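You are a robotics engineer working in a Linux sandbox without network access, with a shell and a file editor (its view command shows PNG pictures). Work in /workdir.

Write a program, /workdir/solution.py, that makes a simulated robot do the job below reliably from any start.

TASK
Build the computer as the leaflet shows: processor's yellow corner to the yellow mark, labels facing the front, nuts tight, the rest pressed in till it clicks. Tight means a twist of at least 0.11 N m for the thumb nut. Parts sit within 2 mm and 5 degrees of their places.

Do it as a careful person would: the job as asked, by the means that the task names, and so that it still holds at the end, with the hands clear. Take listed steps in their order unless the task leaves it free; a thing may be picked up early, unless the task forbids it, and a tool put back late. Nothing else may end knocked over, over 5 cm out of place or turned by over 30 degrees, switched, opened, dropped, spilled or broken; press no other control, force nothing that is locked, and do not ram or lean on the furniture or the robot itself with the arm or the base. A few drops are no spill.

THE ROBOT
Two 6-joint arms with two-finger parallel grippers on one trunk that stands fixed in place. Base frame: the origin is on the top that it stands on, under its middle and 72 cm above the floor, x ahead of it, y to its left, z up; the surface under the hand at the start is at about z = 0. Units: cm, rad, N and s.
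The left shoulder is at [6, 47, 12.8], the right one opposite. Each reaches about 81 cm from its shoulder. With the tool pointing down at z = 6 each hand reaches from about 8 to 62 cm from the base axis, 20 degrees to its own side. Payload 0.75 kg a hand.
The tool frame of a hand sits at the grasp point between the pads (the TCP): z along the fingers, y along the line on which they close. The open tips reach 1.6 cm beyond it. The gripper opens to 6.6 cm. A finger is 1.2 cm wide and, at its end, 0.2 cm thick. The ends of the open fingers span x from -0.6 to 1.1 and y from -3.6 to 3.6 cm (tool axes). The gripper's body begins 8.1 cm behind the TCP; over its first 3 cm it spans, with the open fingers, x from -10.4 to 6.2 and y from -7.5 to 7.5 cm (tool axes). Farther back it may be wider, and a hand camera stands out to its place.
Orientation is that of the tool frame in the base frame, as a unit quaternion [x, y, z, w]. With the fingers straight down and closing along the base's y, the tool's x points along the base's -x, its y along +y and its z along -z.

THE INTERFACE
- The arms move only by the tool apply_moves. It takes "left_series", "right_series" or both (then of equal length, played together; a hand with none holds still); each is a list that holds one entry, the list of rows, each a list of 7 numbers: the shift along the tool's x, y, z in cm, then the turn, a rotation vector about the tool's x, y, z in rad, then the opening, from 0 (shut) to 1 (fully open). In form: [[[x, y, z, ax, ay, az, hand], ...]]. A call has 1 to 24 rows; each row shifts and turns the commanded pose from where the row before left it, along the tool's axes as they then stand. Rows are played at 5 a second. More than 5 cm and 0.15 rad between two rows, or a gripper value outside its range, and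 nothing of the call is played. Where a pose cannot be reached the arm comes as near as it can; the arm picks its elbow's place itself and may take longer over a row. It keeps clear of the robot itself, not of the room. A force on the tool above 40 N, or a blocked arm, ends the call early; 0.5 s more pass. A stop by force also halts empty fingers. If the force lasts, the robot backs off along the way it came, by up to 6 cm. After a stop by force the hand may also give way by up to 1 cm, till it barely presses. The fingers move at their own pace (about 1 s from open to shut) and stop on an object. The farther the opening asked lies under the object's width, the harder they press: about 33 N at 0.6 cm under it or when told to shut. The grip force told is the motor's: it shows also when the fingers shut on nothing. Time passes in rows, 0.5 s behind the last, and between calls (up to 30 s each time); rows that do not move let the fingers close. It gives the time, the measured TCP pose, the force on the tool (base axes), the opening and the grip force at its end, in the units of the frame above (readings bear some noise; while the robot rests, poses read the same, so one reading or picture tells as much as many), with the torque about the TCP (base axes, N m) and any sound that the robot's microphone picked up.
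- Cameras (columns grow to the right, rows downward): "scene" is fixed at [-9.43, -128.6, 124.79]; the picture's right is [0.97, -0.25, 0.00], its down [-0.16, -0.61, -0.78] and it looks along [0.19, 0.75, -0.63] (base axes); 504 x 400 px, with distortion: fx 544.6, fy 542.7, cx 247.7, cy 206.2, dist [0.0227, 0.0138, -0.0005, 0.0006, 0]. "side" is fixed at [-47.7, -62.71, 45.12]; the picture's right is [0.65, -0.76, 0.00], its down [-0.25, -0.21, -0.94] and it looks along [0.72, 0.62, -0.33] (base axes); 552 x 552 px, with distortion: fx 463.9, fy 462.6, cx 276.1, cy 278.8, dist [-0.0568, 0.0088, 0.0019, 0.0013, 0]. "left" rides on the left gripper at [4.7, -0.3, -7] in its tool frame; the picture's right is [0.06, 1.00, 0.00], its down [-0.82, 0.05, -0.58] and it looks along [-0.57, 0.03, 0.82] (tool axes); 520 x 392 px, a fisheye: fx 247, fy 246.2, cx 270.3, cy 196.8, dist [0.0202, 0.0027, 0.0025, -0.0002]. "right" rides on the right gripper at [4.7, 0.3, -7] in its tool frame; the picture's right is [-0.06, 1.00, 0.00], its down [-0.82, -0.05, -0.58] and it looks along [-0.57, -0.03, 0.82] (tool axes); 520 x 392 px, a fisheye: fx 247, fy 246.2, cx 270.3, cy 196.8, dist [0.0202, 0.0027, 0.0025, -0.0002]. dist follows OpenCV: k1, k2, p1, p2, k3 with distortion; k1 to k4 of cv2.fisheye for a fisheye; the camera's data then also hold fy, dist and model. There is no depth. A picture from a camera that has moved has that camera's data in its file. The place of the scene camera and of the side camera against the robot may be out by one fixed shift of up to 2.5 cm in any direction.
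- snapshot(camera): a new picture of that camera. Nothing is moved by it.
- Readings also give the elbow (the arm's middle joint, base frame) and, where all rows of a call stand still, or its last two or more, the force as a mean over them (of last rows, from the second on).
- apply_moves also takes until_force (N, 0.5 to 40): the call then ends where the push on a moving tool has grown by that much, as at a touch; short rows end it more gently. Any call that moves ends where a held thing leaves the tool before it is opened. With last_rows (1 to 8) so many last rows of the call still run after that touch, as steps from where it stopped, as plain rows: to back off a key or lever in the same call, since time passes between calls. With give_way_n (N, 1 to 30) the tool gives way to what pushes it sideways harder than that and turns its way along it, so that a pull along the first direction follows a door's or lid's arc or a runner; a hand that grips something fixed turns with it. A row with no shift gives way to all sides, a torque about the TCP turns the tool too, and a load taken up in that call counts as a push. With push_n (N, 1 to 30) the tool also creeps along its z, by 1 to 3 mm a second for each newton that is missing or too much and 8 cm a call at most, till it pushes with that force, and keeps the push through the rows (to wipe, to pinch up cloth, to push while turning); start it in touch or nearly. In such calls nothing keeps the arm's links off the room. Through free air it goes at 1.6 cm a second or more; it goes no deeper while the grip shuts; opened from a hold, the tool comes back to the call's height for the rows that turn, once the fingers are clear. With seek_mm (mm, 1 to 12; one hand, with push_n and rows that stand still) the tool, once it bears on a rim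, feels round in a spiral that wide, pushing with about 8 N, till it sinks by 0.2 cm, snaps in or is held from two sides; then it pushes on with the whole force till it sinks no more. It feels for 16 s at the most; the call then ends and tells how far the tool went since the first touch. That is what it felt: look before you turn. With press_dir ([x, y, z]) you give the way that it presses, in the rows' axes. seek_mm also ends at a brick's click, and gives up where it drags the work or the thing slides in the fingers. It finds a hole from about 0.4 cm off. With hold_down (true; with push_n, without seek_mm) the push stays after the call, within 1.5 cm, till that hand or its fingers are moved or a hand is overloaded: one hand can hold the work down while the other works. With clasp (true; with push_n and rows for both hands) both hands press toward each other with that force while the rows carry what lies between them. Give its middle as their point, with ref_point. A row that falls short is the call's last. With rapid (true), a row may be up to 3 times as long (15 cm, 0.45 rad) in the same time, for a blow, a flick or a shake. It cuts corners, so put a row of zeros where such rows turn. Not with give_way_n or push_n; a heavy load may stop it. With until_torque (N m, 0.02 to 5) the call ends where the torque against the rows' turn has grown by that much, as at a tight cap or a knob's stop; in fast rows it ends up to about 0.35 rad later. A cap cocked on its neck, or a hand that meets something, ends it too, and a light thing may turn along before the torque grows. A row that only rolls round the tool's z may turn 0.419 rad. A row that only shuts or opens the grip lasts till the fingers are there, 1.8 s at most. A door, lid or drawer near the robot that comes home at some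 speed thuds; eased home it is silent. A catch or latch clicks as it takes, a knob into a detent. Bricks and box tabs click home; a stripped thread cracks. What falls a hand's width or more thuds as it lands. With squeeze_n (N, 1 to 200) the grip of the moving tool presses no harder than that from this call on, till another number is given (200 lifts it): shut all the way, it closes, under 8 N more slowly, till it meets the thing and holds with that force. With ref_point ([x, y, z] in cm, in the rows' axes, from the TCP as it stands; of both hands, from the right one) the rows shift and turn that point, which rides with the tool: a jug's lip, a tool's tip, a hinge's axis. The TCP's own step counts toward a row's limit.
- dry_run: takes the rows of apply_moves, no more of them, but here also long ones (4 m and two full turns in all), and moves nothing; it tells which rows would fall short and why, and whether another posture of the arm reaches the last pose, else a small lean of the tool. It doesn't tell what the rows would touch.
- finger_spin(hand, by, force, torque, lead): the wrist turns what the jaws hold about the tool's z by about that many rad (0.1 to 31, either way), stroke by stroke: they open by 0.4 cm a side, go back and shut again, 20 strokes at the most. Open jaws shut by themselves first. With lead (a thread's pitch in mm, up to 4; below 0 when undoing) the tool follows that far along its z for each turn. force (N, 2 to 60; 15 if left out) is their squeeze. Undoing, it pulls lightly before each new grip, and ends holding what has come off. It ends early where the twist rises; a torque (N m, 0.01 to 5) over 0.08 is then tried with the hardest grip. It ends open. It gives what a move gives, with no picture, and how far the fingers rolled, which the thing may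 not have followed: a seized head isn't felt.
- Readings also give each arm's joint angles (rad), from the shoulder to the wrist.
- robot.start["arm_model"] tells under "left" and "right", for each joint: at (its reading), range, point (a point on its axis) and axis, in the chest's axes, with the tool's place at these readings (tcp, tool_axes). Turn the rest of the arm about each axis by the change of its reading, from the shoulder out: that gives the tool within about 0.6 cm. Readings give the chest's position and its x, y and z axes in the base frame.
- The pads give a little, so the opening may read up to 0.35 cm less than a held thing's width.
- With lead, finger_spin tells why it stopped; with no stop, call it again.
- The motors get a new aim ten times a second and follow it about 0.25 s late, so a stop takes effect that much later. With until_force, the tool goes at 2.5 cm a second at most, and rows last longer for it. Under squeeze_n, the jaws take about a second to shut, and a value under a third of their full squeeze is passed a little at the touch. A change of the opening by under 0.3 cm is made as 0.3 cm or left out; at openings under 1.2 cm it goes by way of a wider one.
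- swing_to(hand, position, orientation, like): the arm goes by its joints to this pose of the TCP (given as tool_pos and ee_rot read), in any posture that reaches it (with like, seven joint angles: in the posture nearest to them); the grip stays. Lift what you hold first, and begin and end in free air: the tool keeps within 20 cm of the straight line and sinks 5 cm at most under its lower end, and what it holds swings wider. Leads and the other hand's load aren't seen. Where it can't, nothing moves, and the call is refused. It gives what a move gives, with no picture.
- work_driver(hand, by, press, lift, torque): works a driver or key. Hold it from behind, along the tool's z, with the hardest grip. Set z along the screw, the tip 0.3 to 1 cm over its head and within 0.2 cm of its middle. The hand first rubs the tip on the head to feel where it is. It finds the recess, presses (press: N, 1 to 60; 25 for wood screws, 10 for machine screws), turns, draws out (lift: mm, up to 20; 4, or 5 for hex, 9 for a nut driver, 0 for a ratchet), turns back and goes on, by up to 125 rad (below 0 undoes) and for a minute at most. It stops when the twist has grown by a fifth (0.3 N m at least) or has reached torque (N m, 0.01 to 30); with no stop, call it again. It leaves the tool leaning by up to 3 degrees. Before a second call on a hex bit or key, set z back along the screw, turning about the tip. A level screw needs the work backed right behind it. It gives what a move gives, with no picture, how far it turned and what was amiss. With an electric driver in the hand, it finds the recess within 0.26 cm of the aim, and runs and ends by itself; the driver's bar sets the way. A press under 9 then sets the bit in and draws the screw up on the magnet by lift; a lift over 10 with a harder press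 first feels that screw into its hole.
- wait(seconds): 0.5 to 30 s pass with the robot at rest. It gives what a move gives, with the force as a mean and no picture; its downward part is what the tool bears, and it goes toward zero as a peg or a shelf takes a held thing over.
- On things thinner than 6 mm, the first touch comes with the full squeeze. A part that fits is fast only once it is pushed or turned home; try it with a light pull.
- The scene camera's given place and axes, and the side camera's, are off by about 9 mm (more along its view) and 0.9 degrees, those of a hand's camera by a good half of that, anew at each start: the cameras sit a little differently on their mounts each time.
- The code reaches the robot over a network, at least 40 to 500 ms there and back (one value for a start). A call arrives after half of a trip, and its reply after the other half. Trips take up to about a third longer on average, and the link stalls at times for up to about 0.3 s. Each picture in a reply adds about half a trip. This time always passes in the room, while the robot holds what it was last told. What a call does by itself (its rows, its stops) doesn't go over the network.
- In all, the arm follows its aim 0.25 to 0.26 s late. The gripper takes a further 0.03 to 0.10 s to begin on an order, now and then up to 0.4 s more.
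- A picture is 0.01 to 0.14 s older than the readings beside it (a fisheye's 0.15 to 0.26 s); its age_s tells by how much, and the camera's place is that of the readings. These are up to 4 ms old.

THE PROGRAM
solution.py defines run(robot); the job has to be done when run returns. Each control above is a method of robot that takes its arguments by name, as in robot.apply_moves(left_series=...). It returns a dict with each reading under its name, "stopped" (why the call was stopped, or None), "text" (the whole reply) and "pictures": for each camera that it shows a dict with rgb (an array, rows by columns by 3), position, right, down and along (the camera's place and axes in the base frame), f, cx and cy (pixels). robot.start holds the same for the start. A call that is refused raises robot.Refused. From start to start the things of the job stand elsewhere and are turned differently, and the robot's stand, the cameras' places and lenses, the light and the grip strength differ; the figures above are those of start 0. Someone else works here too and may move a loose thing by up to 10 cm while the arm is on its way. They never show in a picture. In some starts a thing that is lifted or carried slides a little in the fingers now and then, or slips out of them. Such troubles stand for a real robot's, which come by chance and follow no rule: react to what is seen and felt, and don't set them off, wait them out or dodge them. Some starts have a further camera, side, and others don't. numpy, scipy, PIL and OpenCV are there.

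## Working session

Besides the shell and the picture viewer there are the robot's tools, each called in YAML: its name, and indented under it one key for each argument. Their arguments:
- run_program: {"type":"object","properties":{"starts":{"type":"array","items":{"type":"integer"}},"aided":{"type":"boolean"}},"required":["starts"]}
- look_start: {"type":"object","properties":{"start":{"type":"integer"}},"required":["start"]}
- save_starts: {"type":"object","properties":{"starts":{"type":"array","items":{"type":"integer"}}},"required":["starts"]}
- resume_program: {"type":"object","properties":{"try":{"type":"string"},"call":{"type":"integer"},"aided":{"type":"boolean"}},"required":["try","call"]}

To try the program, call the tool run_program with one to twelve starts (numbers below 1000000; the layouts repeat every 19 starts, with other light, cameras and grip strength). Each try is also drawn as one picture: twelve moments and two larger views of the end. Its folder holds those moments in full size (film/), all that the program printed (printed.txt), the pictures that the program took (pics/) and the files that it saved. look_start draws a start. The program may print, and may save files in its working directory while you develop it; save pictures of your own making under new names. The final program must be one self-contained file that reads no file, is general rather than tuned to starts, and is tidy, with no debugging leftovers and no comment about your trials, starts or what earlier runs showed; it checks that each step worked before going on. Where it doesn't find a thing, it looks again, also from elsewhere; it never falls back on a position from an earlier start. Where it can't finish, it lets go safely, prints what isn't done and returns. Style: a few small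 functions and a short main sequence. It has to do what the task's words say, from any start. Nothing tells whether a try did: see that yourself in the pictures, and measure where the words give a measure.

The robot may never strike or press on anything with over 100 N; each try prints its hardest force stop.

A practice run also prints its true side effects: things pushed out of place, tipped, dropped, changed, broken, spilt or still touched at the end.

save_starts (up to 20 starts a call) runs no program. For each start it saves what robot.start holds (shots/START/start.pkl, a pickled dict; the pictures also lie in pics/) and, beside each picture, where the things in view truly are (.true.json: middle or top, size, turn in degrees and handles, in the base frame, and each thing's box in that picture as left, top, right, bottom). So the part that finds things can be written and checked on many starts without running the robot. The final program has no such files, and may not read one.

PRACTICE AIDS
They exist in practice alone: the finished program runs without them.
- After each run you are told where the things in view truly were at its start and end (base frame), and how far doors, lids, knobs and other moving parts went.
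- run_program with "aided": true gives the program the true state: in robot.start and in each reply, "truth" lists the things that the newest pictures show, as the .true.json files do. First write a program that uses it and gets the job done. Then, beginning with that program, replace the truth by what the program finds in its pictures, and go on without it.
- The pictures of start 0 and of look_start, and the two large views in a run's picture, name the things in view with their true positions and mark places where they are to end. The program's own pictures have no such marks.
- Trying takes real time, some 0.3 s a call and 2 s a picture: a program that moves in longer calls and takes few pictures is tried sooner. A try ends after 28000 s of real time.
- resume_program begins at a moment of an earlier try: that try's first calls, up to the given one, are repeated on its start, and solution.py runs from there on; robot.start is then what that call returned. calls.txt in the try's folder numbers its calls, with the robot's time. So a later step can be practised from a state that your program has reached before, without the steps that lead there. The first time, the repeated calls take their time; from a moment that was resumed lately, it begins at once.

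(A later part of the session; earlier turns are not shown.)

```bash
cd /workdir; cat src/arm.py src/parts.py src/plan.py
```

```text
from geo import *


# ---------------------------------------------------------------- the arms

JOINT_LOW = np.array([-3.0, -1.75, 0.45, -2.9, 0.25, -2.95])
JOINT_HIGH = np.array([3.0, 1.18, 2.9, 2.9, 2.12, 2.95])
STIFFNESS = np.array([200.0, 280.0, 300.0, 30.0, 60.0, 20.0])   # N m / rad
FRICTION = np.array([4.0, 14.0, 9.0, 2.0, 3.0, 4.0]) * 1e-3     # rad by which a moving joint trails its aim
ELBOW_KINK, FULL_WIDTH = 0.196, 6.6


class Trouble(Exception):
    """A step did not work out."""


class Lens:
    """A hand's fisheye camera."""

    def __init__(self, picture):
        self.focus, self.scale, self.centre = picture["f"], (picture["f"], picture["fy"]), (picture["cx"], picture["cy"])
        self.bend, self.size = [*picture["dist"][::-1], 1], np.array(picture["rgb"].shape[1::-1])

    def project(self, points):
        off = np.hypot(points[..., :1], points[..., 1:2]) + 1e-9
        angle = np.arctan2(off, points[..., 2:])
        return (points[..., :2] * (angle * np.polyval(self.bend, angle ** 2) / off) * self.scale + self.centre).astype(np.float32)

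    def rays(self, pixels):
        flat = (pixels - self.centre) / self.scale
        off = angle = np.linalg.norm(flat, axis=-1, keepdims=True) + 1e-9
        for _ in range(5):
            angle = off / np.polyval(self.bend, angle ** 2)
        return np.concatenate([flat * np.sin(angle) / off, np.cos(angle)], -1)

    def inside(self, pixels, margin=3):
        lit = np.linalg.norm(pixels - self.centre, axis=-1) < 1.06 * self.focus - margin
        return lit & np.all((pixels > margin) & (pixels < self.size - 1 - margin), -1)


class Arm:
    """One arm. Its joints are the readings plus offsets that the hand's camera calibrates."""

    def __init__(self, robot, side):
        self.robot, self.side = robot, side
        model = robot.start["arm_model"][side]
        points = np.array(model["point"] + [model["tcp"]]) + robot.start["chest position"]
        self.root = points[1]
        self.links = [np.linalg.norm(points[a] - points[b]) for a, b in ((1, 3), (3, 5), (5, 7))]
        self.offset, self.footing, self.mount_error = Guess(0.035), Guess(0.5, 0.5, 0.2, 1e-6, 1e-6, 1e-6), Guess(0.3, 0.012)
        self.lean, self.opening, self.gain = np.zeros(6), 1.0, np.ones(3, np.float32)
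        self.clicked = self.lost = False
        self.take(robot.start)
        self.aim, self.bias, self.trim = self.read + self.sag(self.read), np.zeros(6), np.eye(4)
        camera = robot.start["pictures"][side]
        axes = Rotation.from_matrix(np.array([camera[k] for k in ("right", "down", "along")]).T).as_matrix()
        self.mount, self.lens, self.load = inv(self.tool) @ pose(axes, camera["position"]), Lens(camera), None

    def take(self, reply):
        self.reply = reply
        tool = pose(Rotation.from_quat(reply[self.side + "_ee_rot"]).as_matrix(), reply[self.side + "_tool_pos"])
        self.read = self.ik(shift(*self.footing.value[:3]) @ tool)
        self.width = reply[self.side + "_grip_width"]

    @property
    def shoulder(self):
        return self.root + self.footing.value[:3]

    @property
    def joints(self):
        return self.read + self.offset.value

    @property
    def tool(self):
        return self.fk(self.joints)

    def frames(self, q):
        """Tool pose, a point on each joint's axis, and the axes."""
        base = rot(2, q[..., 0])
        upper = base @ rot(1, q[..., 1] - np.pi / 2 + ELBOW_KINK)
        fore = base @ rot(1, q[..., 1] + q[..., 2] - np.pi / 2)
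        rolled = fore @ rot(0, q[..., 3])
        hand = rolled @ rot(1, q[..., 4]) @ rot(0, q[..., 5]) @ rot(1, np.pi / 2)
        elbow = self.shoulder + self.links[0] * upper[..., 0]
        wrist = elbow + self.links[1] * fore[..., 0]
        shoulder = np.broadcast_to(self.shoulder, elbow.shape)
        return (pose(hand, wrist + self.links[2] * hand[..., 2]),
                np.stack([shoulder, shoulder, elbow, wrist, wrist, wrist], -2),
                np.stack([base[..., 2], base[..., 1], base[..., 1], fore[..., 0], rolled[..., 1], hand[..., 2]], -2))

    def fk(self, q):
        return self.frames(q)[0]

    def jacobian(self, q, point=None):
        tool, points, axes = self.frames(q)
        return np.r_[np.cross(axes, (tool[:3, 3] if point is None else point) - points).T, axes.T]

    def ik(self, tool):
        """Joints for tool poses (nan where out of reach), with the elbow up and the wrist not flipped."""
        upper, fore, hand = self.links
        wrist = tool[..., :3, 3] - hand * tool[..., :3, 2] - self.shoulder
        reach, flat = np.linalg.norm(wrist, axis=-1), np.hypot(wrist[..., 0], wrist[..., 1])
        with np.errstate(invalid="ignore"):
            bend = np.arccos((reach ** 2 - upper ** 2 - fore ** 2) / (2 * upper * fore))
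        rise = np.arctan2(wrist[..., 2], flat) + np.arctan2(fore * np.sin(bend), upper + fore * np.cos(bend))
        swing = np.arctan2(wrist[..., 1], wrist[..., 0])
        rest = np.swapaxes(rot(2, swing) @ rot(1, bend - rise), -1, -2) @ tool[..., :3, :3] @ rot(1, -np.pi / 2)
        return np.stack([swing, np.pi / 2 - ELBOW_KINK - rise, bend + ELBOW_KINK,
                         np.arctan2(rest[..., 1, 0], -rest[..., 2, 0]), np.arccos(np.clip(rest[..., 0, 0], -1, 1)),
                         np.arctan2(rest[..., 0, 1], rest[..., 0, 2])], -1)

    def reaches(self, q):
        read = q - self.offset.value
        return np.all((read > JOINT_LOW) & (read < JOINT_HIGH), -1)

    def sag(self, q):
        points = self.frames(q)[1]
        out = np.linalg.norm((points[3] - points[[0, 2]])[:, :2], axis=1)
        return np.array([0, -4.0e-4 * out[0], -2.0e-4 * out[1], 0, 0, 0])

    def rows(self, aims):
        rows = []
        for a, b in itertools.pairwise(aims):
            for count in itertools.count(1):
                poses = self.fk(np.linspace(a, b, count + 1))
                steps = np.array([to_twist(m) for m in inv(poses[:-1]) @ poses[1:]])
                if np.linalg.norm(steps[:, :3], axis=1).max() < 4.5 and np.linalg.norm(steps[:, 3:], axis=1).max() < 0.145:
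                    break
            rows += [[float(v) for v in step] + [float(self.opening)] for step in steps]
        return rows

    def play(self, rows, **options):
        for i in range(0, len(rows), 24):
            self.take(self.robot.apply_moves(**{self.side + "_series": [rows[i:i + 24]]}, **options))
            self.clicked |= any(line.startswith("heard") and ("snap" in line or "click" in line) for line in self.reply["text"].splitlines())
            self.lost |= "left the tool" in (self.reply["stopped"] or "")
            if self.reply["stopped"] or "is now the measured" in self.reply["text"]:
                self.aim, self.bias = self.read, np.zeros(6)
                return False
        return True

    def follow(self, path, push=None):
        """Takes the joints along path, leading each by what gravity and friction hold back.

        Where the tool may touch something, push is the force (N) that it is to exert.
        """
        if not np.all(np.isfinite(path)):
            raise Trouble(f"the {self.side} arm cannot reach that far")
        q, lean, aims = self.read, self.lean, [self.aim]
        extra = 0 if push is None else self.jacobian(path[-1])[:3].T @ push / 100 / STIFFNESS
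        for goal in np.asarray(path) - self.offset.value:
            way = np.sign(goal - q)
            lean = lean + way * np.clip(0.9 - lean * way, 0, None) * np.clip(np.abs(goal - q) / 1.2e-3 - 0.25, 0, 1)
            q = goal
            aims.append(q + self.sag(q) + self.bias + lean * FRICTION + extra)
        self.aim = aims[-1]
        played = self.play(self.rows(aims + aims[-1:]))
        lag = self.aim - self.read - self.sag(self.read) - self.bias - extra
        self.lean = np.clip(lag / FRICTION, -1, 1)
        if played and push is None:
            self.bias = self.bias + lag - self.lean * FRICTION
        return played

    def relax(self):
        """Takes back any push, and stays."""
        self.follow([self.joints], 0 * Z)

    def roll(self, angle, step=0.4, rest=0, **options):
        """Turns the last joint alone to an angle and rests for some rows; tells whether it got there."""
        count = int(abs(angle - self.aim[5]) / step) + 1
        row, self.aim = [0.0] * 5 + [float(angle - self.aim[5]) / count, float(self.opening)], np.r_[self.aim[:5], angle]
        return self.play([row] * count + [[0.0] * 6 + row[6:]] * rest, **options)

    def twist(self):
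        """The torque (N m) that the tool exerts about its own axis."""
        return -np.dot(self.reply[self.side + "_wrist_torque"], self.tool[:3, 2])

    def grip(self, width, **options):
        """Moves the fingers, with the aim eased so that the arm does not creep meanwhile."""
        aims = [self.aim, self.aim - 0.7 * self.lean * FRICTION]
        rows, self.aim, self.lean = self.rows(aims), aims[1], 0.3 * self.lean
        self.opening = min(width / FULL_WIDTH, 1.0)
        self.play(rows + self.rows([self.aim] * 3), **options)

    def straight(self, goal, step=2.5, start=None):
        """Joints along the straight way to a tool pose."""
        start = self.tool if start is None else start
        far, angle = apart(start, goal)
        twist = to_twist(inv(start) @ goal)
        return self.ik(np.array([start @ from_twist(twist * part) for part in np.linspace(0, 1, int(max(far / step, angle / 8)) + 2)[1:]]))

    def line(self, goal, step=2.5, push=None):
        return self.follow(self.straight(goal, step), push)

    def swept(self, a, b, step=3.5):
        """Joints along an even turn of all joints."""
        coarse = self.fk(np.linspace(a, b, 6))[:, :3, 3]
        count = max(5 * np.linalg.norm(np.diff(coarse, axis=0), axis=1).max() / step, np.abs(b - a).max() / 0.12)
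        return np.linspace(a, b, int(count) + 2)[1:]
from space import *


# ---------------------------------------------------------------- the parts and the ways to hold them

ROUND = pose(rot(2, np.radians(np.arange(0, 360, 15))))
SQUARE, TWOFOLD, KEYED = ROUND[::6], ROUND[::12], ROUND[:1]
SWIVELS = np.concatenate([pose(rot(1, np.radians(np.arange(0, 360, 10)))) @ flip for flip in TWOFOLD])


class Kind:
    """A sort of part.

    alike: the turns under which it is the same. entry: how far above its seat it meets its socket.
    presser: the point and the spread (along x or y) of two fingertips that press it home.
    grips: the point between the pads, the closing axis, the width, how far the tips pass that point, and a cost.
    """

    def __init__(self, name, shape, alike, entry, presser, *grips, push=28, lands=False, play=None):
        self.name, self.shape, self.alike, self.entry, self.presser, self.grips = name, shape, alike, entry, presser, grips
        self.push, self.lands, self.play, size = push, lands, play, shape.high - shape.low
        self.stands = size[:2].min() > 0.4 * size[2]

    def grasps(self):
        """Tool poses in the part's frame, with their widths and costs."""
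        out, points = [], np.r_[self.shape.frame_points(0.5), self.shape.skin[0]]
        for spot, axis, width, depth, cost in self.grips:
            tools = pose(np.roll(np.eye(3), axis - 1, 0), spot) @ SWIVELS @ shift(*(depth * Z - TIP))
            free = outside(hand_shapes(np.eye(4), width + 0.2), carry(inv(tools), points)).min(1) > 0
            free &= (tools[:, 2, 2] < -0.93) | (self.shape.high[2] > 0.5)
            out += [(tool, width, cost) for tool in tools[free]]
        return [np.array(column) for column in zip(*out)]


KINDS = {kind.name: kind for kind in (
    Kind("beeper", BEEPER, ROUND, 0.45, ((0, 0, 1.2), 0, 0), ((0, 0, 0.85), 0, 1.2, 0.3, 0), push=12),
    Kind("coin cell", COIN, ROUND, 0.3, ((0, 0, 0.31), 0, 0.8), ((0, 0, 0.15), 0, 2.0, 0.2, 0), push=-1),
    Kind("processor", PROCESSOR, KEYED, 0.2, None, *[((0, 0, 0.26), axis, 2.92, 0.04, 0) for axis in (0, 1)], push=4, lands=True, play=(0.16, 0.12, 3)),
    Kind("heat sink", SINK, TWOFOLD, 1.1, None, ((0, 0, 2.2), 0, 5.62, 0.8, 0), push=0, play=(0.22, 0.3, 4.5)),
    Kind("thumb nut", NUT, ROUND, 0.87, None, ((0, 0, 3.3), 0, 1.77, 0.5, 0), ((0, 0, 3.3), 0, 1.77, 0.2, 0.7), push=0),
    Kind("fan", FAN, SQUARE, 0.4, ((0, 0, 1.5), 0, 0.6), ((0, 0, 0.95), 0, 4.96, 0.4, 0)),
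    Kind("memory stick", MEMORY, KEYED, 1.4, ((0, 0, 3.42), 1, 5),
         *[((0, y, 2.9), 0, 0.57, 0.55, abs(y)) for y in (0, -4, 4)], *[((0, y, 1.7), 2, 3.42, 0.2, 3) for y in (-2, 2)]),
    Kind("network card", NETWORK, KEYED, 0.8, ((0.65, 0, 5.58), 0, 2.5),
         *[((x, 0, z), 1, 0.16, 0.8, cost) for x, z, cost in ((0.3, 4.7, 0), (-1, 4.7, 1.5), (-2.6, 4.7, 3), (-2.6, 3.2, 3), (-2.6, 1.7, 3))],
         *[((x, 0, 2.82), 2, 5.58, 0.4, 2) for x in (1.5, -0.2)], ((-2.3, 0, 3.18), 2, 4.86, 0.3, 3),
         *[((3.5, 0.95, z), 0, 0.09, 0.5, 2) for z in (3.5, 5.4)]),
    Kind("graphics card", GRAPHICS, KEYED, 0.8, ((1.2, 0, 6.42), 0, 5),
         *[((x, 0.71, 5.2), 1, 1.58, 1.0, abs(x - 0.6)) for x in (0.6, -4.5)], ((-0.5, 0.8, 3.78), 2, 4.8, 0.3, 3)),
    Kind("drive", DRIVE, KEYED, 2.25, ((0, 0, 10), 1, 4), *[((0, y, z), 0, 0.7, 1.1, abs(y)) for y, z in ((0, 8.7), (-2.3, 5), (2.3, 5))]))}


class Part(Body):
    """A part, its seat on the board, and where a holder offers it."""

    def __init__(self, name, seat, mat=None, home=None):
        super().__init__(name, KINDS[name].shape)
        self.kind, self.seat, self.mat, self.home = KINDS[name], shift(*seat), mat, home
        self.grasp, self.proofs, self.tried, self.presses = None, [], [], 0

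    def dislikes(self):
        """A cost for each grasp that is like one by which the part was to be taken before."""
        tools = self.kind.grasps[0]
        return sum(1.5 * np.exp(-((tools - tools[number]) ** 2).sum((1, 2))) for number in self.tried)


def kit(tray, rack):
    """All parts in the leaflet's order."""
    return [Part("beeper", (-8.0, 9.73, PCB)),
            Part("coin cell", (-6.59, 12.74, PCB + 0.1), tray, shift(-7.6, 1.7, 1.3)),
            Part("processor", (1.8, 0.7, PCB + 0.35), tray, shift(-7.5, 6.5, 1.3) @ turn(2, 80)),
            Part("heat sink", (1.8, 0.7, PCB + 0.72)),
            *[Part("thumb nut", (*STUDS[i], PCB + 1.33), tray, shift(-1.5, y, 0.6)) for i, y in ((0, -2), (3, 1.5), (1, 5), (2, 8.5))],
            Part("fan", (1.8, 0.7, PCB + 3.74)),
            *[Part("memory stick", (x, 1.11, PCB + 0.12), rack, shift(0, y, 0.6) @ turn(2, 90)) for x, y in ((-5.6, -7.25), (-7.8, -2.75))],
            Part("network card", (5.78, 13.74, PCB + 0.33), rack, shift(0, 1.75, 0.6)),
            Part("graphics card", (2.0, 9.84, PCB + 0.33), rack, shift(0, 6.7, 0.6)),
            *[Part("drive", (x, -11.0, PCB - 0.46), tray, shift(home, -6, 0.6)) for x, home in ((4, 7.1), (-4, 2.5))]]
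from finder import *


# ---------------------------------------------------------------- choosing grasps

GAPS = (0.8, 0.45, 0.2)


def strain(arm, q):
    """A cost for postures near the arm's limits."""
    read = q - arm.offset.value
    margin = np.minimum(read - JOINT_LOW, JOINT_HIGH - read)
    cost = ((1 - margin / (0.3, 0.15, 0.5, 0.5, 0.2, 0.3)).clip(0) ** 2).sum(-1) * 3 + 0.15 * read[..., 3] ** 2
    return np.where(arm.reaches(q), cost, np.inf)


def access(cell, arm, tools, widths, ground, lift, touch=0.3):
    """For tool poses at which fingers close or open: a cost, and how far (a side) they can be open.

    The hand must be able to rise by lift; touch is how much too low the tips may be for what is under them.
    """
    q = arm.ik(tools)
    cost = np.max([strain(arm, q), strain(arm, arm.ik(shift(z=lift) @ tools)), strain(arm, arm.ik(tools @ shift(z=-3)))], 0)
    cost, gap = cost + np.where(tools[:, 2, 2] < 0.1, 6 * (1 + tools[:, 2, 2]), np.inf), np.zeros(len(tools))
    tried = np.flatnonzero(np.isfinite(cost))
    if len(tried):
        rooms = [np.minimum(*(cell.room(arm, at, ground, np.minimum(widths[tried] + 2 * g, FULL_WIDTH), [], loaded=False)
                              for at in (q[tried], arm.ik(tools[tried] @ shift(z=-2))))) for g in GAPS]
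        rooms = np.minimum.accumulate(rooms[::-1])[::-1]
        costs = np.where(rooms > -0.3, 6 * (0.3 - rooms).clip(0) + 50 * (-rooms - touch).clip(0), np.inf) + np.array([[0], [0.4], [1.5]])
        cost[tried], gap[tried] = cost[tried] + costs.min(0), np.take(GAPS, costs.argmin(0))
    return cost, gap


class Options:
    """How well an arm can use each grasp of a part at a pose, and under which of its like turns."""

    def __init__(self, cell, arm, part, at, lift, touch):
        tools, widths, _ = part.kind.grasps
        poses = at @ part.kind.alike
        cost, gap = (a.reshape(len(poses), -1) for a in access(
            cell, arm, (poses[:, None] @ tools).reshape(-1, 4, 4), np.tile(widths, len(poses)), cell.ground([part]), lift, touch))
        gap = np.minimum(gap, 0.2) if part.kind.lands else gap
        self.at, self.cost, self.gap = poses[cost.argmin(0)], cost.min(0), gap[cost.argmin(0), np.arange(len(tools))]


def companions(kind, one):
    """A cost for each grasp as the second hand's, while a hand holds by the given one."""
    tools, widths, costs = kind.grasps
    clear = (outside(hand_shapes(tools[one], widths[one] + 1.2), hand_points(tools, widths + 1.2)) - 0.6 * HAND_PADS).min(1)
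    back = (outside(hand_shapes(np.eye(4), widths.max()), carry(inv(tools) @ tools[one], HAND.frame_points(3.2))) - 0.8).min(1)
    return np.where((clear > 0.15) & (back > 0), 2 * (1.2 - clear).clip(0) + tools[:, :3, 2] @ tools[one, :3, 2] + 1, np.inf)


def meeting(cell, part, giver, held, taken):
    """A pose of the part in which two hands can hold it by the given grasps; None if there is none."""
    taker, n = cell.other(giver), 3000
    poses = pose(Rotation.random(n, random_state=RANDOM).as_matrix(), RANDOM.uniform((14, -8, 13), (34, 8, 24), (n, 3))) @ shift(*-part.shape.middle)
    joints = {arm: np.array([arm.ik(poses @ grasp @ shift(z=back)) for back in (0, -5)]) for arm, grasp in ((giver, held), (taker, taken))}
    cost = sum(strain(arm, q).max(0) for arm, q in joints.items()) + 0.1 * poses[:, 2, 3]
    for i in np.argsort(cost)[:40]:
        if np.isfinite(cost[i]) and all(cell.room(arm, q[:, i], cell.ground([part]), 4.0, [], 2.0, False).min() > 1 for arm, q in joints.items()):
            return poses[i]
    return None


def chains(cell, part, first, last):
    """Sequences of (arm, grasp number) from the first costs to the last ones, with their costs."""
    costs = part.kind.grasps[2]
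    mates = functools.cache(lambda one: companions(part.kind, one))
    cheapest = lambda cost: [i for i in np.argsort(cost)[:8] if np.isfinite(cost[i])]
    for arm in cell.arms:
        total = first[arm] + last[arm] + 2 * costs
        yield from ((total[i], [(arm, i)]) for i in cheapest(total))
    if min(np.min(first[arm] + last[arm] + 2 * costs) for arm in cell.arms) < 10 or part.shape.high.max() < 3:
        return
    for arm in cell.arms:
        other = cell.other(arm)
        for i in cheapest(first[arm] + costs):
            total = first[arm][i] + costs[i] + mates(i) + last[other] + 2 * costs + 6
            yield from ((total[j], [(arm, i), (other, j)]) for j in cheapest(total)[:2])
            for k in cheapest(last[arm] + 2 * costs)[:3]:
                total = first[arm][i] + costs[i] + mates(i) + 0.3 * costs + mates(k) + last[arm][k] + 2 * costs[k] + 11
                yield from ((total[j], [(arm, i), (other, j), (arm, k)]) for j in cheapest(total)[:1])


def bench(cell, part):
    """A free spot on the table between the arms, as a pose of the part standing there."""
    spots = np.mgrid[9:46:1.0, -26:27:1.0, 0:1].reshape(3, -1).T
    radii = np.arange(0, 8.0, 0.5)
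    taken = cell.ground([part]).height(spots[:, None, None] + radii[:, None, None] * ROUND[:, :3, 0]).max(-1) > 0.05
    free = (~np.logical_or.accumulate(taken, 1)).sum(1) * 0.5
    far = np.max([np.linalg.norm(spots - arm.root * (1, 1, 0), axis=1) for arm in cell.arms], 0)
    return shift(*spots[np.argmax(np.minimum(free, part.shape.high.max() + 4.5) - 0.25 * far)])


class Plan:
    """The cheapest workable sequence of grasps that takes a part from one pose (None: from the hand) to another."""

    def __init__(self, cell, part, start, goal, rise):
        tools, self.cost, self.steepness = part.kind.grasps[0], np.inf, 0
        picks = {arm: Options(cell, arm, part, start, 4, 0) for arm in cell.arms if start is not None}
        places = {arm: Options(cell, arm, part, goal, rise, 0.3) for arm in cell.arms}
        first = {arm: picks[arm].cost + part.dislikes() if picks else np.where((np.arange(len(tools)) == part.grasp) & (arm is part.holder), 0, np.inf) for arm in cell.arms}
        for cost, chain in sorted(chains(cell, part, first, {arm: places[arm].cost for arm in cell.arms}), key=lambda c: c[0])[:25]:
            if all(meeting(cell, part, giver, tools[i], tools[j]) is not None for (giver, i), (_, j) in itertools.pairwise(chain)):
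                (taker, _), (placer, last) = chain[0], chain[-1]
                self.cost, self.chain, self.pick, self.goal, self.gap = cost, chain, picks.get(taker), places[placer].at[last], places[placer].gap[last]
                self.steepness = -(self.goal @ tools[last])[2, 2]
                return


def next_leg(cell, part):
    """A plan that takes a part to its seat, or first to the table where that makes it much easier."""
    seat, start = cell.board.at @ part.seat, None if part.holder else part.at
    best = direct = Plan(cell, part, start, seat, part.kind.entry + 2)
    cost = direct.cost - 1.0 + 20 * (part.shape is NUT and direct.steepness < 0.9)
    if cost > 3 and part.kind.stands:
        for stop in bench(cell, part) @ ROUND[:24 // len(part.kind.alike):6]:
            first = Plan(cell, part, start, stop, 3)
            total = first.cost + (Plan(cell, part, stop, seat, part.kind.entry + 2).cost if first.cost < cost else 0)
            if total < cost:
                best, cost = first, total
    if not np.isfinite(best.cost):
        raise Trouble(f"no way to hold the {part.name}")
    return best, best is direct
```

```bash
cd /workdir; cat src/cell.py src/finder.py
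```

```text
from parts import *


# ---------------------------------------------------------------- the work cell: what is known, and moving and looking in it

class Cell:
    def __init__(self, robot):
        self.robot, self.arms = robot, [Arm(robot, side) for side in ("left", "right")]
        self.fingers = {arm: [Finger(arm.side, sign) for sign in (1, -1)] for arm in self.arms}
        self.stand, self.desk, self.leaflet, self.board, self.tray, self.rack, self.haze = self.bodies = [
            Body(name, shape) for name, shape in dict(stand=STAND, desk=DESK, leaflet=LEAFLET, board=BOARD, tray=TRAY, rack=RACK, haze=HAZE).items()]
        self.stand.put(np.eye(4), 1)
        self.mapped, self.parts = (None, None), kit(self.tray, self.rack)
        self.bodies += self.parts

    def other(self, arm):
        return self.arms[arm is self.arms[0]]

    def lying(self, but=()):
        return [(body.shape, body.at) for body in self.bodies if body.base is not None and not body.holder and body not in but]

    def ground(self, but=()):
        placed = self.lying(but)
        key = np.round([at for _, at in placed], 2).tobytes()
        if key != self.mapped[0]:
            self.mapped = key, Ground(placed)
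        return self.mapped[1]

    def figure(self, arm, q=None):
        """An arm and its load as (shape, pose) pairs."""
        q = arm.joints if q is None else q
        tool = arm.fk(q)
        return limbs(arm, q, arm.width, tool) + ([(arm.load.shape, tool @ arm.load.at)] if arm.load else [])

    def room(self, *arguments, **options):
        return self.rooms(*arguments, **options).min(0)

    def rooms(self, arm, q, ground, width=None, others=None, drop=0.0, loaded=True):
        """For each row of joints, how far the arm and its load stay from the room, and how far from the other arm."""
        tools, joints, axes = arm.frames(q)
        forearm = joints[:, 2:3] + np.linspace(0, 1, 9)[:, None] * (joints[:, 3:4] - joints[:, 2:3])
        points, pads = [hand_points(tools, arm.width if width is None else width), forearm], [HAND_PADS, np.full(9, 1.5)]
        if arm.load and loaded:
            points.append(carry(tools @ arm.load.at, arm.load.shape.hull_points))
            pads.append(np.zeros(points[-1].shape[1]))
        points, pads = np.concatenate(points, 1), np.concatenate(pads)
        out = (ground.room(points - np.reshape(drop, (-1, 1, 1)) * Z) - pads).min(1)
        corner = joints[:, 2] + 0.2 * np.cross(joints[:, 2] - joints[:, 1], axes[:, 1])
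        around = np.concatenate([forearm, corner[:, None]], 1)[:, None] + 2.5 * np.r_[np.eye(3), -Z[None]][:, None]
        out = np.minimum(out, ground.room(around).min((1, 2)) - 1.3)
        others = self.figure(self.other(arm)) if others is None else others
        beside = np.minimum((outside(others, points) - pads).min(1), outside(others, forearm).min(1) - 5) if others else out + 9
        return np.array([out, beside])

    def route(self, arm, goal):
        """A free way of the joints to the goal, by way of raised poses where needed; None if there is none."""
        if not np.all(np.isfinite(goal)):
            return None
        ground, ends = self.ground(), np.array([arm.joints, goal])
        tools, tight = arm.fk(ends), np.maximum(self.rooms(arm, ends, ground), [(-9, -0.8), (-9, 0)])
        stops = [[q] for q in ends]
        for tool, vias in zip(tools, stops):
            back = unit((arm.shoulder - tool[:3, 3]) * (1, 1, 0))
            tries = arm.ik(np.array([shift(*(up * Z + inward * back - out * tool[:3, 2])) @ tool for up, inward, out in (
                (5, 0, 0), (0, 0, 5), (10, 0, 0), (8, 4, 0), (16, 0, 0), (14, 8, 0), (5, 0, 10), (22, 10, 0), (10, 18, 0))]))
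            vias += list(tries[arm.reaches(tries)])

        @functools.cache
        def free(a, b):
            path = arm.swept(np.array(a), np.array(b), 1.5)
            spots = arm.fk(path)[:, :3, 3]
            gone = np.linalg.norm(spots[:, None] - tools[:, :3, 3], axis=-1) + 6 * np.abs(path[:, None] - ends).max(-1)
            needed = np.minimum((tight[:, None] + 0.05 * gone).min(-1) - 0.2, 1.0)
            return np.all(self.rooms(arm, path, ground, drop=np.minimum(0.25 * gone.min(1), 2.5)) > needed)

        ways = [[ends[0], a, b, goal] for a in stops[0] for b in stops[1]] + [[ends[0], a, arm.ik(park(arm)), b, goal] for a in stops[0] for b in stops[1]]
        for way in sorted(ways, key=lambda way: np.abs(np.diff(way, axis=0) * (3, 3, 3, 1, 1, 1)).max(1).sum()):
            legs = [(a, b) for a, b in itertools.pairwise(way) if np.any(a != b)]
            if all(free(tuple(a), tuple(b)) for a, b in legs):
                return np.concatenate([part for a, b in legs for part in (arm.swept(a, b), [b])] or [[goal]])
        return None

    def go(self, arm, goal):
        path = self.route(arm, goal)
        if path is None:
            self.clear_away(self.other(arm))
            path = self.route(arm, goal)
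        if path is None:
            raise Trouble(f"no free way for the {arm.side} arm")
        arm.trim = np.eye(4)
        if not arm.follow(path):
            raise Trouble(f"the {arm.side} arm was stopped: {arm.reply['stopped']}")

    def clear_away(self, arm):
        path = self.route(arm, arm.ik(park(arm)))
        if path is not None and apart(arm.tool, park(arm))[0] > 2:
            arm.follow(path)

    def widen(self, arm):
        """Opens the fingers as far as there is room."""
        widths = np.linspace(FULL_WIDTH, arm.width, 5)
        rooms = self.room(arm, np.tile(arm.joints, (5, 1)), self.ground(), widths)
        width = widths[np.argmax(rooms > min(rooms[-1] - 0.01, 0.3))]
        if width > arm.width + 0.4:
            arm.grip(width)

    def free_hand(self, arm):
        """Readies a hand for looking: open, and with the other arm out of the way."""
        self.clear_away(self.other(arm))
        self.widen(arm)

    def shoot(self, *arms):
        reply = self.robot.wait(seconds=0.5)
        for arm in self.arms:
            arm.take(reply)
        stances = {arm.side: Stance(arm) for arm in self.arms}
        return [Shot(arm.side, stances).expose(self.robot.snapshot(camera=arm.side)["pictures"][arm.side]) for arm in arms]

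    def viewpoints(self, arm, targets, near, far, others, count=70, lowest=22):
        """Joints of random free poses whose camera looks at one of the targets."""
        n = 2500
        look = np.einsum("nij,njk->nik", rot(1, RANDOM.uniform(-0.75, -0.1, n)), rot(0, RANDOM.uniform(-0.2, 0.2, n)))[..., 2]
        turned = rot(2, RANDOM.uniform(-np.pi, np.pi, n)) @ rot(1, RANDOM.uniform(-1.1, 0.9, n)) @ rot(0, RANDOM.normal(0, 0.3, n)) @ DOWN[:3, :3]
        reach = (turned @ (arm.mount[:3, 3] + look * RANDOM.uniform(near, far, (n, 1)))[..., None])[..., 0]
        q = arm.ik(pose(turned, targets[RANDOM.integers(len(targets), size=n)] - reach))
        q = q[arm.reaches(q) & (np.abs(q[:, 3]) < 1.9) & ((turned @ look[..., None])[:, 2, 0] < -np.sin(np.radians(lowest)))][:4 * count]
        return q[self.room(arm, q, self.ground(), FULL_WIDTH, others, 1.5) > 1.0][:count] if len(q) else q

    def in_sight(self, arm, q, points, placed):
        """Which of the points the camera would see with the arm at q."""
        camera = arm.fk(q) @ arm.mount
        sight = points - camera[:3, 3]
        far = np.linalg.norm(sight, axis=1)
        free = trace(placed + hand_shapes(arm.fk(q), FULL_WIDTH), camera[:3, 3], sight / far[:, None])[0] > far - 0.3
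        return free & arm.lens.inside(arm.lens.project(sight @ camera[:3, :3]), 15), sight

    def reachable(self, arm, choices, merits):
        """The best of some rows of joints to which there is a free way."""
        for number in np.argsort(merits)[::-1][:8]:
            if np.isfinite(merits[number]) and self.route(arm, choices[number]) is not None:
                return choices[number]
        raise Trouble(f"no place for the {arm.side} hand to go")

    def look_from(self, arm, q):
        self.go(arm, q)
        self.widen(arm)
        return self.shoot(arm)[0]


def park(arm):
    side = np.sign(arm.root[1])
    return shift(27, 40 * side, 24) @ turn(2, -50 * side) @ DOWN


HAZE = Shape(box("unknown", -5, 75, -60, 60, 0, 13), Solid("unknown", [(x, y, z) for x, z in ((42, 0), (58, 28), (75, 28), (75, 0)) for y in (-32, 42)]))
from survey import *


# ---------------------------------------------------------------- finding the leaflet, the holders and the parts

SHEET = Shape(LEAFLET.solids[0])


def level(at):
    return shift(*at[:2, 3]) @ turn(2, heading(at))


def adopt(evidence, body):
    for view in evidence:
        view.add([(body.shape, body.at)])


def find_leaflet(cell, evidence):
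    x, y, yaw = np.mgrid[15:27:1.5, -20:21:1.5, -0.2:0.21:0.1].reshape(3, -1)
    views = [(view, 40) for view in evidence]
    at = climb(views, SHEET, cell.board.at @ pose(rot(2, yaw), np.c_[x, y, 0 * x]), 0.7, (0.005, 0.005, 0.03))
    cell.leaflet.put(level(at), 2, 2, 0.05, 0.002, 0.002, 0.05)
    fit([view.shot for view in evidence], known(cell), [cell.leaflet], [cell.leaflet.error], (12, 8, 4), lambda body: 10)
    adopt(evidence, cell.leaflet)


def find_holder(cell, evidence, holder):
    """Finds a holder by its mat, and its turn by the parts that it should offer."""
    full = Shape(*holder.shape.solids, *[s.moved(part.home) for part in cell.parts if part.mat is holder for s in part.shape.solids])
    found = []
    for point in seeds(evidence, holder.shape, cell.ground([cell.haze]), 2):
        views = seeing(evidence, point, 5)
        x, y, yaw = np.mgrid[-6:6.1:1.5, -6:6.1:1.5, 0:6.28:0.17].reshape(3, -1)
        at = climb(views, full, pose(rot(2, yaw), np.c_[x, y, 0 * x] + point * (1, 1, 0)), 0.7, (0.005, 0.005, 0.06))
        total, area = support(views, full, at[None])
        found.append((total[0] / (area[0] + 50), level(at)))
    quality, at = max(found, key=lambda f: f[0], default=(0, None))
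    if quality < 1:
        raise Trouble("a parts holder was not found")
    holder.put(at, 1, 1, 0.02, 0.001, 0.001, 0.1)
    fit([view.shot for view in evidence], known(cell), [holder], [holder.error], (10, 6, 4), lambda body: 8)
    adopt(evidence, holder)


def judge(cell, evidence, part, at, score):
    """Fits a part's edges from a guessed pose; gives how convincing that is (above 0 if at all), and the pose."""
    middle = carry(at, part.shape.middle)
    part.put(at, 0.5, 0.1, pivot=middle)
    views = seeing(evidence, middle, 5)
    found = hits(fit([view.shot for view, _ in views], known(cell), [part], [part.error], (7, 4, 3)))
    at, part.base = part.at, None
    return (found.sum() - 0.55 * len(found) - 4) * np.sqrt(score) if score > 0 else -1, at


def find_near(cell, evidence, part, at):
    poses = jiggled(part.shape, np.tile(at, (30, 1, 1)), 0.3, 0.05)
    return judge(cell, evidence, part, *match(evidence, part.shape, poses, 0.25, 0.05))


def find_anywhere(cell, evidence, part, points=None):
    """Tries the likeliest places, with the part flat on one of its sides and also leaning."""
    ground, size = cell.ground([cell.haze, part]), np.linalg.norm(part.shape.high - part.shape.low)
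    lies = np.concatenate([CUBE, KEYED.repeat(12, 0)])
    found = [match(evidence, part.shape, scattered(part.shape, point, ground, lies), size / 10, (tilt, tilt, 0.3), ground)
             for point in points or seeds(evidence, part.shape, ground, 4 if size > 4 else 9) for tilt in (0, 0.2)]
    return max((judge(cell, evidence, part, *f) for f in found if f[1] > 0), key=lambda f: f[0], default=(-1, None))


def find_parts(cell, evidence, parts):
    """Looks for the parts on their holders and then anywhere, large ones first; gives those not found."""
    parts = sorted(parts, key=lambda part: -np.prod(part.shape.high - part.shape.low))
    for at_home in (True, False):
        for part in parts:
            if part.base is None and (part.mat or not at_home):
                merit, at = find_near(cell, evidence, part, part.mat.at @ part.home) if at_home else find_anywhere(cell, evidence, part)
                if merit > 0:
                    part.put(at, 0.3, 0.05)
                    adopt(evidence, part)
    return [part for part in parts if part.base is None]


def survey(cell):
    """Calibrates both arms and finds everything on the table."""
    cell.haze.put(np.eye(4), 1)
    furnish(cell, shift(29, 1))
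    near, wide = [], []
    for arm in cell.arms[::-1]:
        board_shots(cell, arm, near)
        wide += table_shots(cell, arm, half_table(arm), 7)
    return study(cell, near, wide)


def study(cell, near, wide):
    evidence = [Evidence(shot, staged(shot, known(cell))) for shot in wide]
    find_leaflet(cell, evidence)
    for holder in (cell.tray, cell.rack):
        find_holder(cell, evidence, holder)
    calibrate(cell, near + wide, [cell.board, cell.tray, cell.rack])
    cell.haze.base = None
    return find_parts(cell, [Evidence(shot, staged(shot, known(cell))) for shot in wide], cell.parts)


# ---------------------------------------------------------------- measuring a part from close by

def insight(cell, arm, q, part):
    """What a picture from q (None: from here) would tell of a part's pose, as an information matrix."""
    shot = Shot(arm.side, {one.side: Stance(one, q if one is arm else None) for one in cell.arms})
    slopes = Outline(shot, part, staged(shot, known(cell)), 3).slopes(carry(part.place(shot)[0], part.shape.middle))
    slopes[:, 3:] /= np.linalg.norm(part.shape.high - part.shape.low) / 2
    return slopes.T @ slopes / 400


def telling(cell, arm, part, choices, have):
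    """That one of the poses from which a picture adds most to what is known of a part's pose."""
    gains = np.array([insight(cell, arm, q, part) for q in choices]).reshape(-1, 6, 6)
    merits = np.linalg.slogdet(np.eye(6) + have + gains)[1] + RANDOM.normal(size=len(gains)) * 0.15
    return cell.reachable(arm, choices, merits - 0.25 * np.abs(choices - arm.joints).max(1))


def close_shots(cell, part):
    """Two pictures of a lying part from different sides, taken by the nearer arm."""
    middle, near = carry(part.at, part.shape.middle), 12 + 0.5 * (part.shape.high - part.shape.low).max()
    arm = min(cell.arms, key=lambda arm: np.linalg.norm(arm.root - middle))
    cell.free_hand(arm)
    choices = cell.viewpoints(arm, middle[None], near, near + 8, [], 50, 35)
    first = cell.look_from(arm, telling(cell, arm, part, choices, 0))
    return [first, cell.look_from(arm, telling(cell, arm, part, choices, 3 * insight(cell, arm, None, part)))]


def upright(part, at):
    """A round part that nearly stands is taken to stand."""
    middle = part.shape.middle
    stands = part.kind.alike is ROUND and at[2, 2] > 0.96
    return (shift(*carry(at, middle) - middle), 0.015) if stands else (at, 0.08)


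def riders(cell, carrier, at):
    """The loose parts that lie on the board or a holder, when that is at a pose."""
    return [part for part in cell.parts if part.base is not None and not part.holder
            and np.all(np.abs(carry(inv(at) @ part.at, part.shape.middle)[:2]) < carrier.shape.high[:2])]


def take_along(cell, carrier, before, but=None):
    for part in riders(cell, carrier, before):
        if part is not but:
            part.put(carrier.at @ inv(before) @ part.at, 0.3, 0.05)


def measure(cell, shots, part, reaches):
    """Fits a part (if any) to close shots, and the board or holder next to it, which may have slid; gives the outlines."""
    spot = part.place(shots[-1])[0] if part else cell.board.at
    near = {body: body.at for body in (cell.board, cell.tray, cell.rack) if np.linalg.norm((spot - body.at)[:2, 3]) < 19}
    for body, at in near.items():
        body.put(at, 0.2, 0.2, 1e-3, 1e-4, 1e-4, 0.01)
    marks, fingers = [body for body in (part, *near) if body], cell.fingers.get(part and part.holder, [])
    outlines = fit(shots, known(cell), marks + fingers, [body.error for body in marks] + stance_errors(shots),
                   reaches, lambda body: 2.5 if body is part else 5)
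    for body, at in near.items():
        take_along(cell, body, at, part)
    for arm in cell.arms:
        arm.trim = from_twist(shots[-1].stances[arm.side].error.value)
    cell.last = shots, outlines  # dbg
    return outlines


def refine(cell, shots, part, share=0.45):
    """Fits a lying part to close shots; tells whether the last of them shows a share of its edges there."""
    at, loose = upright(part, part.at)
    part.put(at, 0.3, 0.3, 0.2, loose, loose, 0.08, pivot=carry(at, part.shape.middle))
    outlines = measure(cell, shots, part, (8, 5, 3, 2))
    found = hits([outline for outline in outlines if outline.shot is shots[-1]], part)
    note('    refined', [f"{hits([o], part).sum()}/{len(hits([o], part))}" for o in outlines if o.body is part])  # dbg
    return found.mean() > share or (len(found) < 12 and hits(outlines, part).mean() > share + 0.1)


def in_place(cell, shots, carrier):
    """Whether the board or a holder is where it was, as far as the shots show, and how many of its edge points are."""
    found = hits(fit(shots, known(cell), [carrier], stance_errors(shots), (6, 3), lambda body: 6))
    note('    carrier', carrier.name, len(found), found.mean().round(2))  # dbg
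    return len(found) < 80 or found.mean() > 0.4, found.sum()


def find_again(cell, shots, carrier):
    """Finds the board or a holder anew if the shots show that it has left its place; tells whether it has."""
    stays, count = in_place(cell, shots, carrier)
    if stays:
        return False
    before, load = carrier.at, riders(cell, carrier, carrier.at)
    full = Shape(*carrier.shape.solids, *[solid.moved(inv(before) @ part.at) for part in load for solid in part.shape.solids])
    views = seeing([Evidence(shot, staged(shot, known(cell, load + [carrier]))) for shot in shots], before[:3, 3] + 3 * Z, 5)
    x, y, yaw = np.mgrid[-10.5:11:1.5, -10.5:11:1.5, -0.45:0.5:0.15].reshape(3, -1)
    carrier.put(level(climb(views, full, before @ pose(rot(2, yaw), np.c_[x, y, 0 * x]), 0.7, (0.005, 0.005, 0.06))), 1, 1, 1e-3, 1e-4, 1e-4, 0.1)
    again = hits(fit(shots, known(cell, load), [carrier], [carrier.error], (10, 6, 4, 3), lambda body: 8))
    note('    moved', to_twist(inv(before) @ carrier.at), again.mean().round(2))  # dbg
    if again.sum() < max(count, 0.5 * len(again), 60):
        carrier.put(before, 1)
    take_along(cell, carrier, before)
    return apart(before, carrier.at)[0] > 0.5


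def search_again(cell, part):
    """Looks for a part around its last place, and then all over the table."""
    last, part.base = None if part.base is None else part.at[:3, 3], None
    for attempt in range(3):
        shots = []
        for arm in cell.arms:
            region = half_table(arm)
            if last is not None and attempt == 0:
                region = region[np.linalg.norm((region - last)[:, :2], axis=1) < 14]
            if len(region) > 6:
                cell.free_hand(arm)
                shots += table_shots(cell, arm, region, 3 + len(region) // 50, 21, 29)
        for carrier in (cell.board, cell.tray, cell.rack) if shots else ():
            find_again(cell, shots, carrier)
        if shots and not find_parts(cell, [Evidence(shot, staged(shot, known(cell))) for shot in shots], [part]):
            return
    raise Trouble(f"the {part.name} was not found")


def pinpoint(cell, part):
    """Measures where a part lies, searching for it if it is not where it was; gives the shots."""
    for _ in range(3):
        if part.base is not None:
            shots, at = close_shots(cell, part), part.at
            if part.grasp is not None and refine(cell, shots[::-1], part, 0.55) and refine(cell, shots, part, 0.55):
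                return shots
            evidence = [Evidence(shot, staged(shot, known(cell, [part]))) for shot in shots]
            middle = carry(at, part.shape.middle)
            tries = [find_near(cell, evidence, part, at), find_anywhere(cell, evidence, part, [middle])]
            if part.kind.alike is ROUND:
                merit, standing = find_near(cell, evidence, part, shift(*middle - part.shape.middle))
                tries.append((1.25 * merit, standing))
            merit, best = max(tries, key=lambda found: found[0])
            part.put(best if merit > 0 else at, 0.3, 0.05)
            note('    merits', [round(t[0]) for t in tries])  # dbg
            if merit > 0 and refine(cell, shots, part):
                return shots
        search_again(cell, part)
    raise Trouble(f"the {part.name} could not be made out")
```

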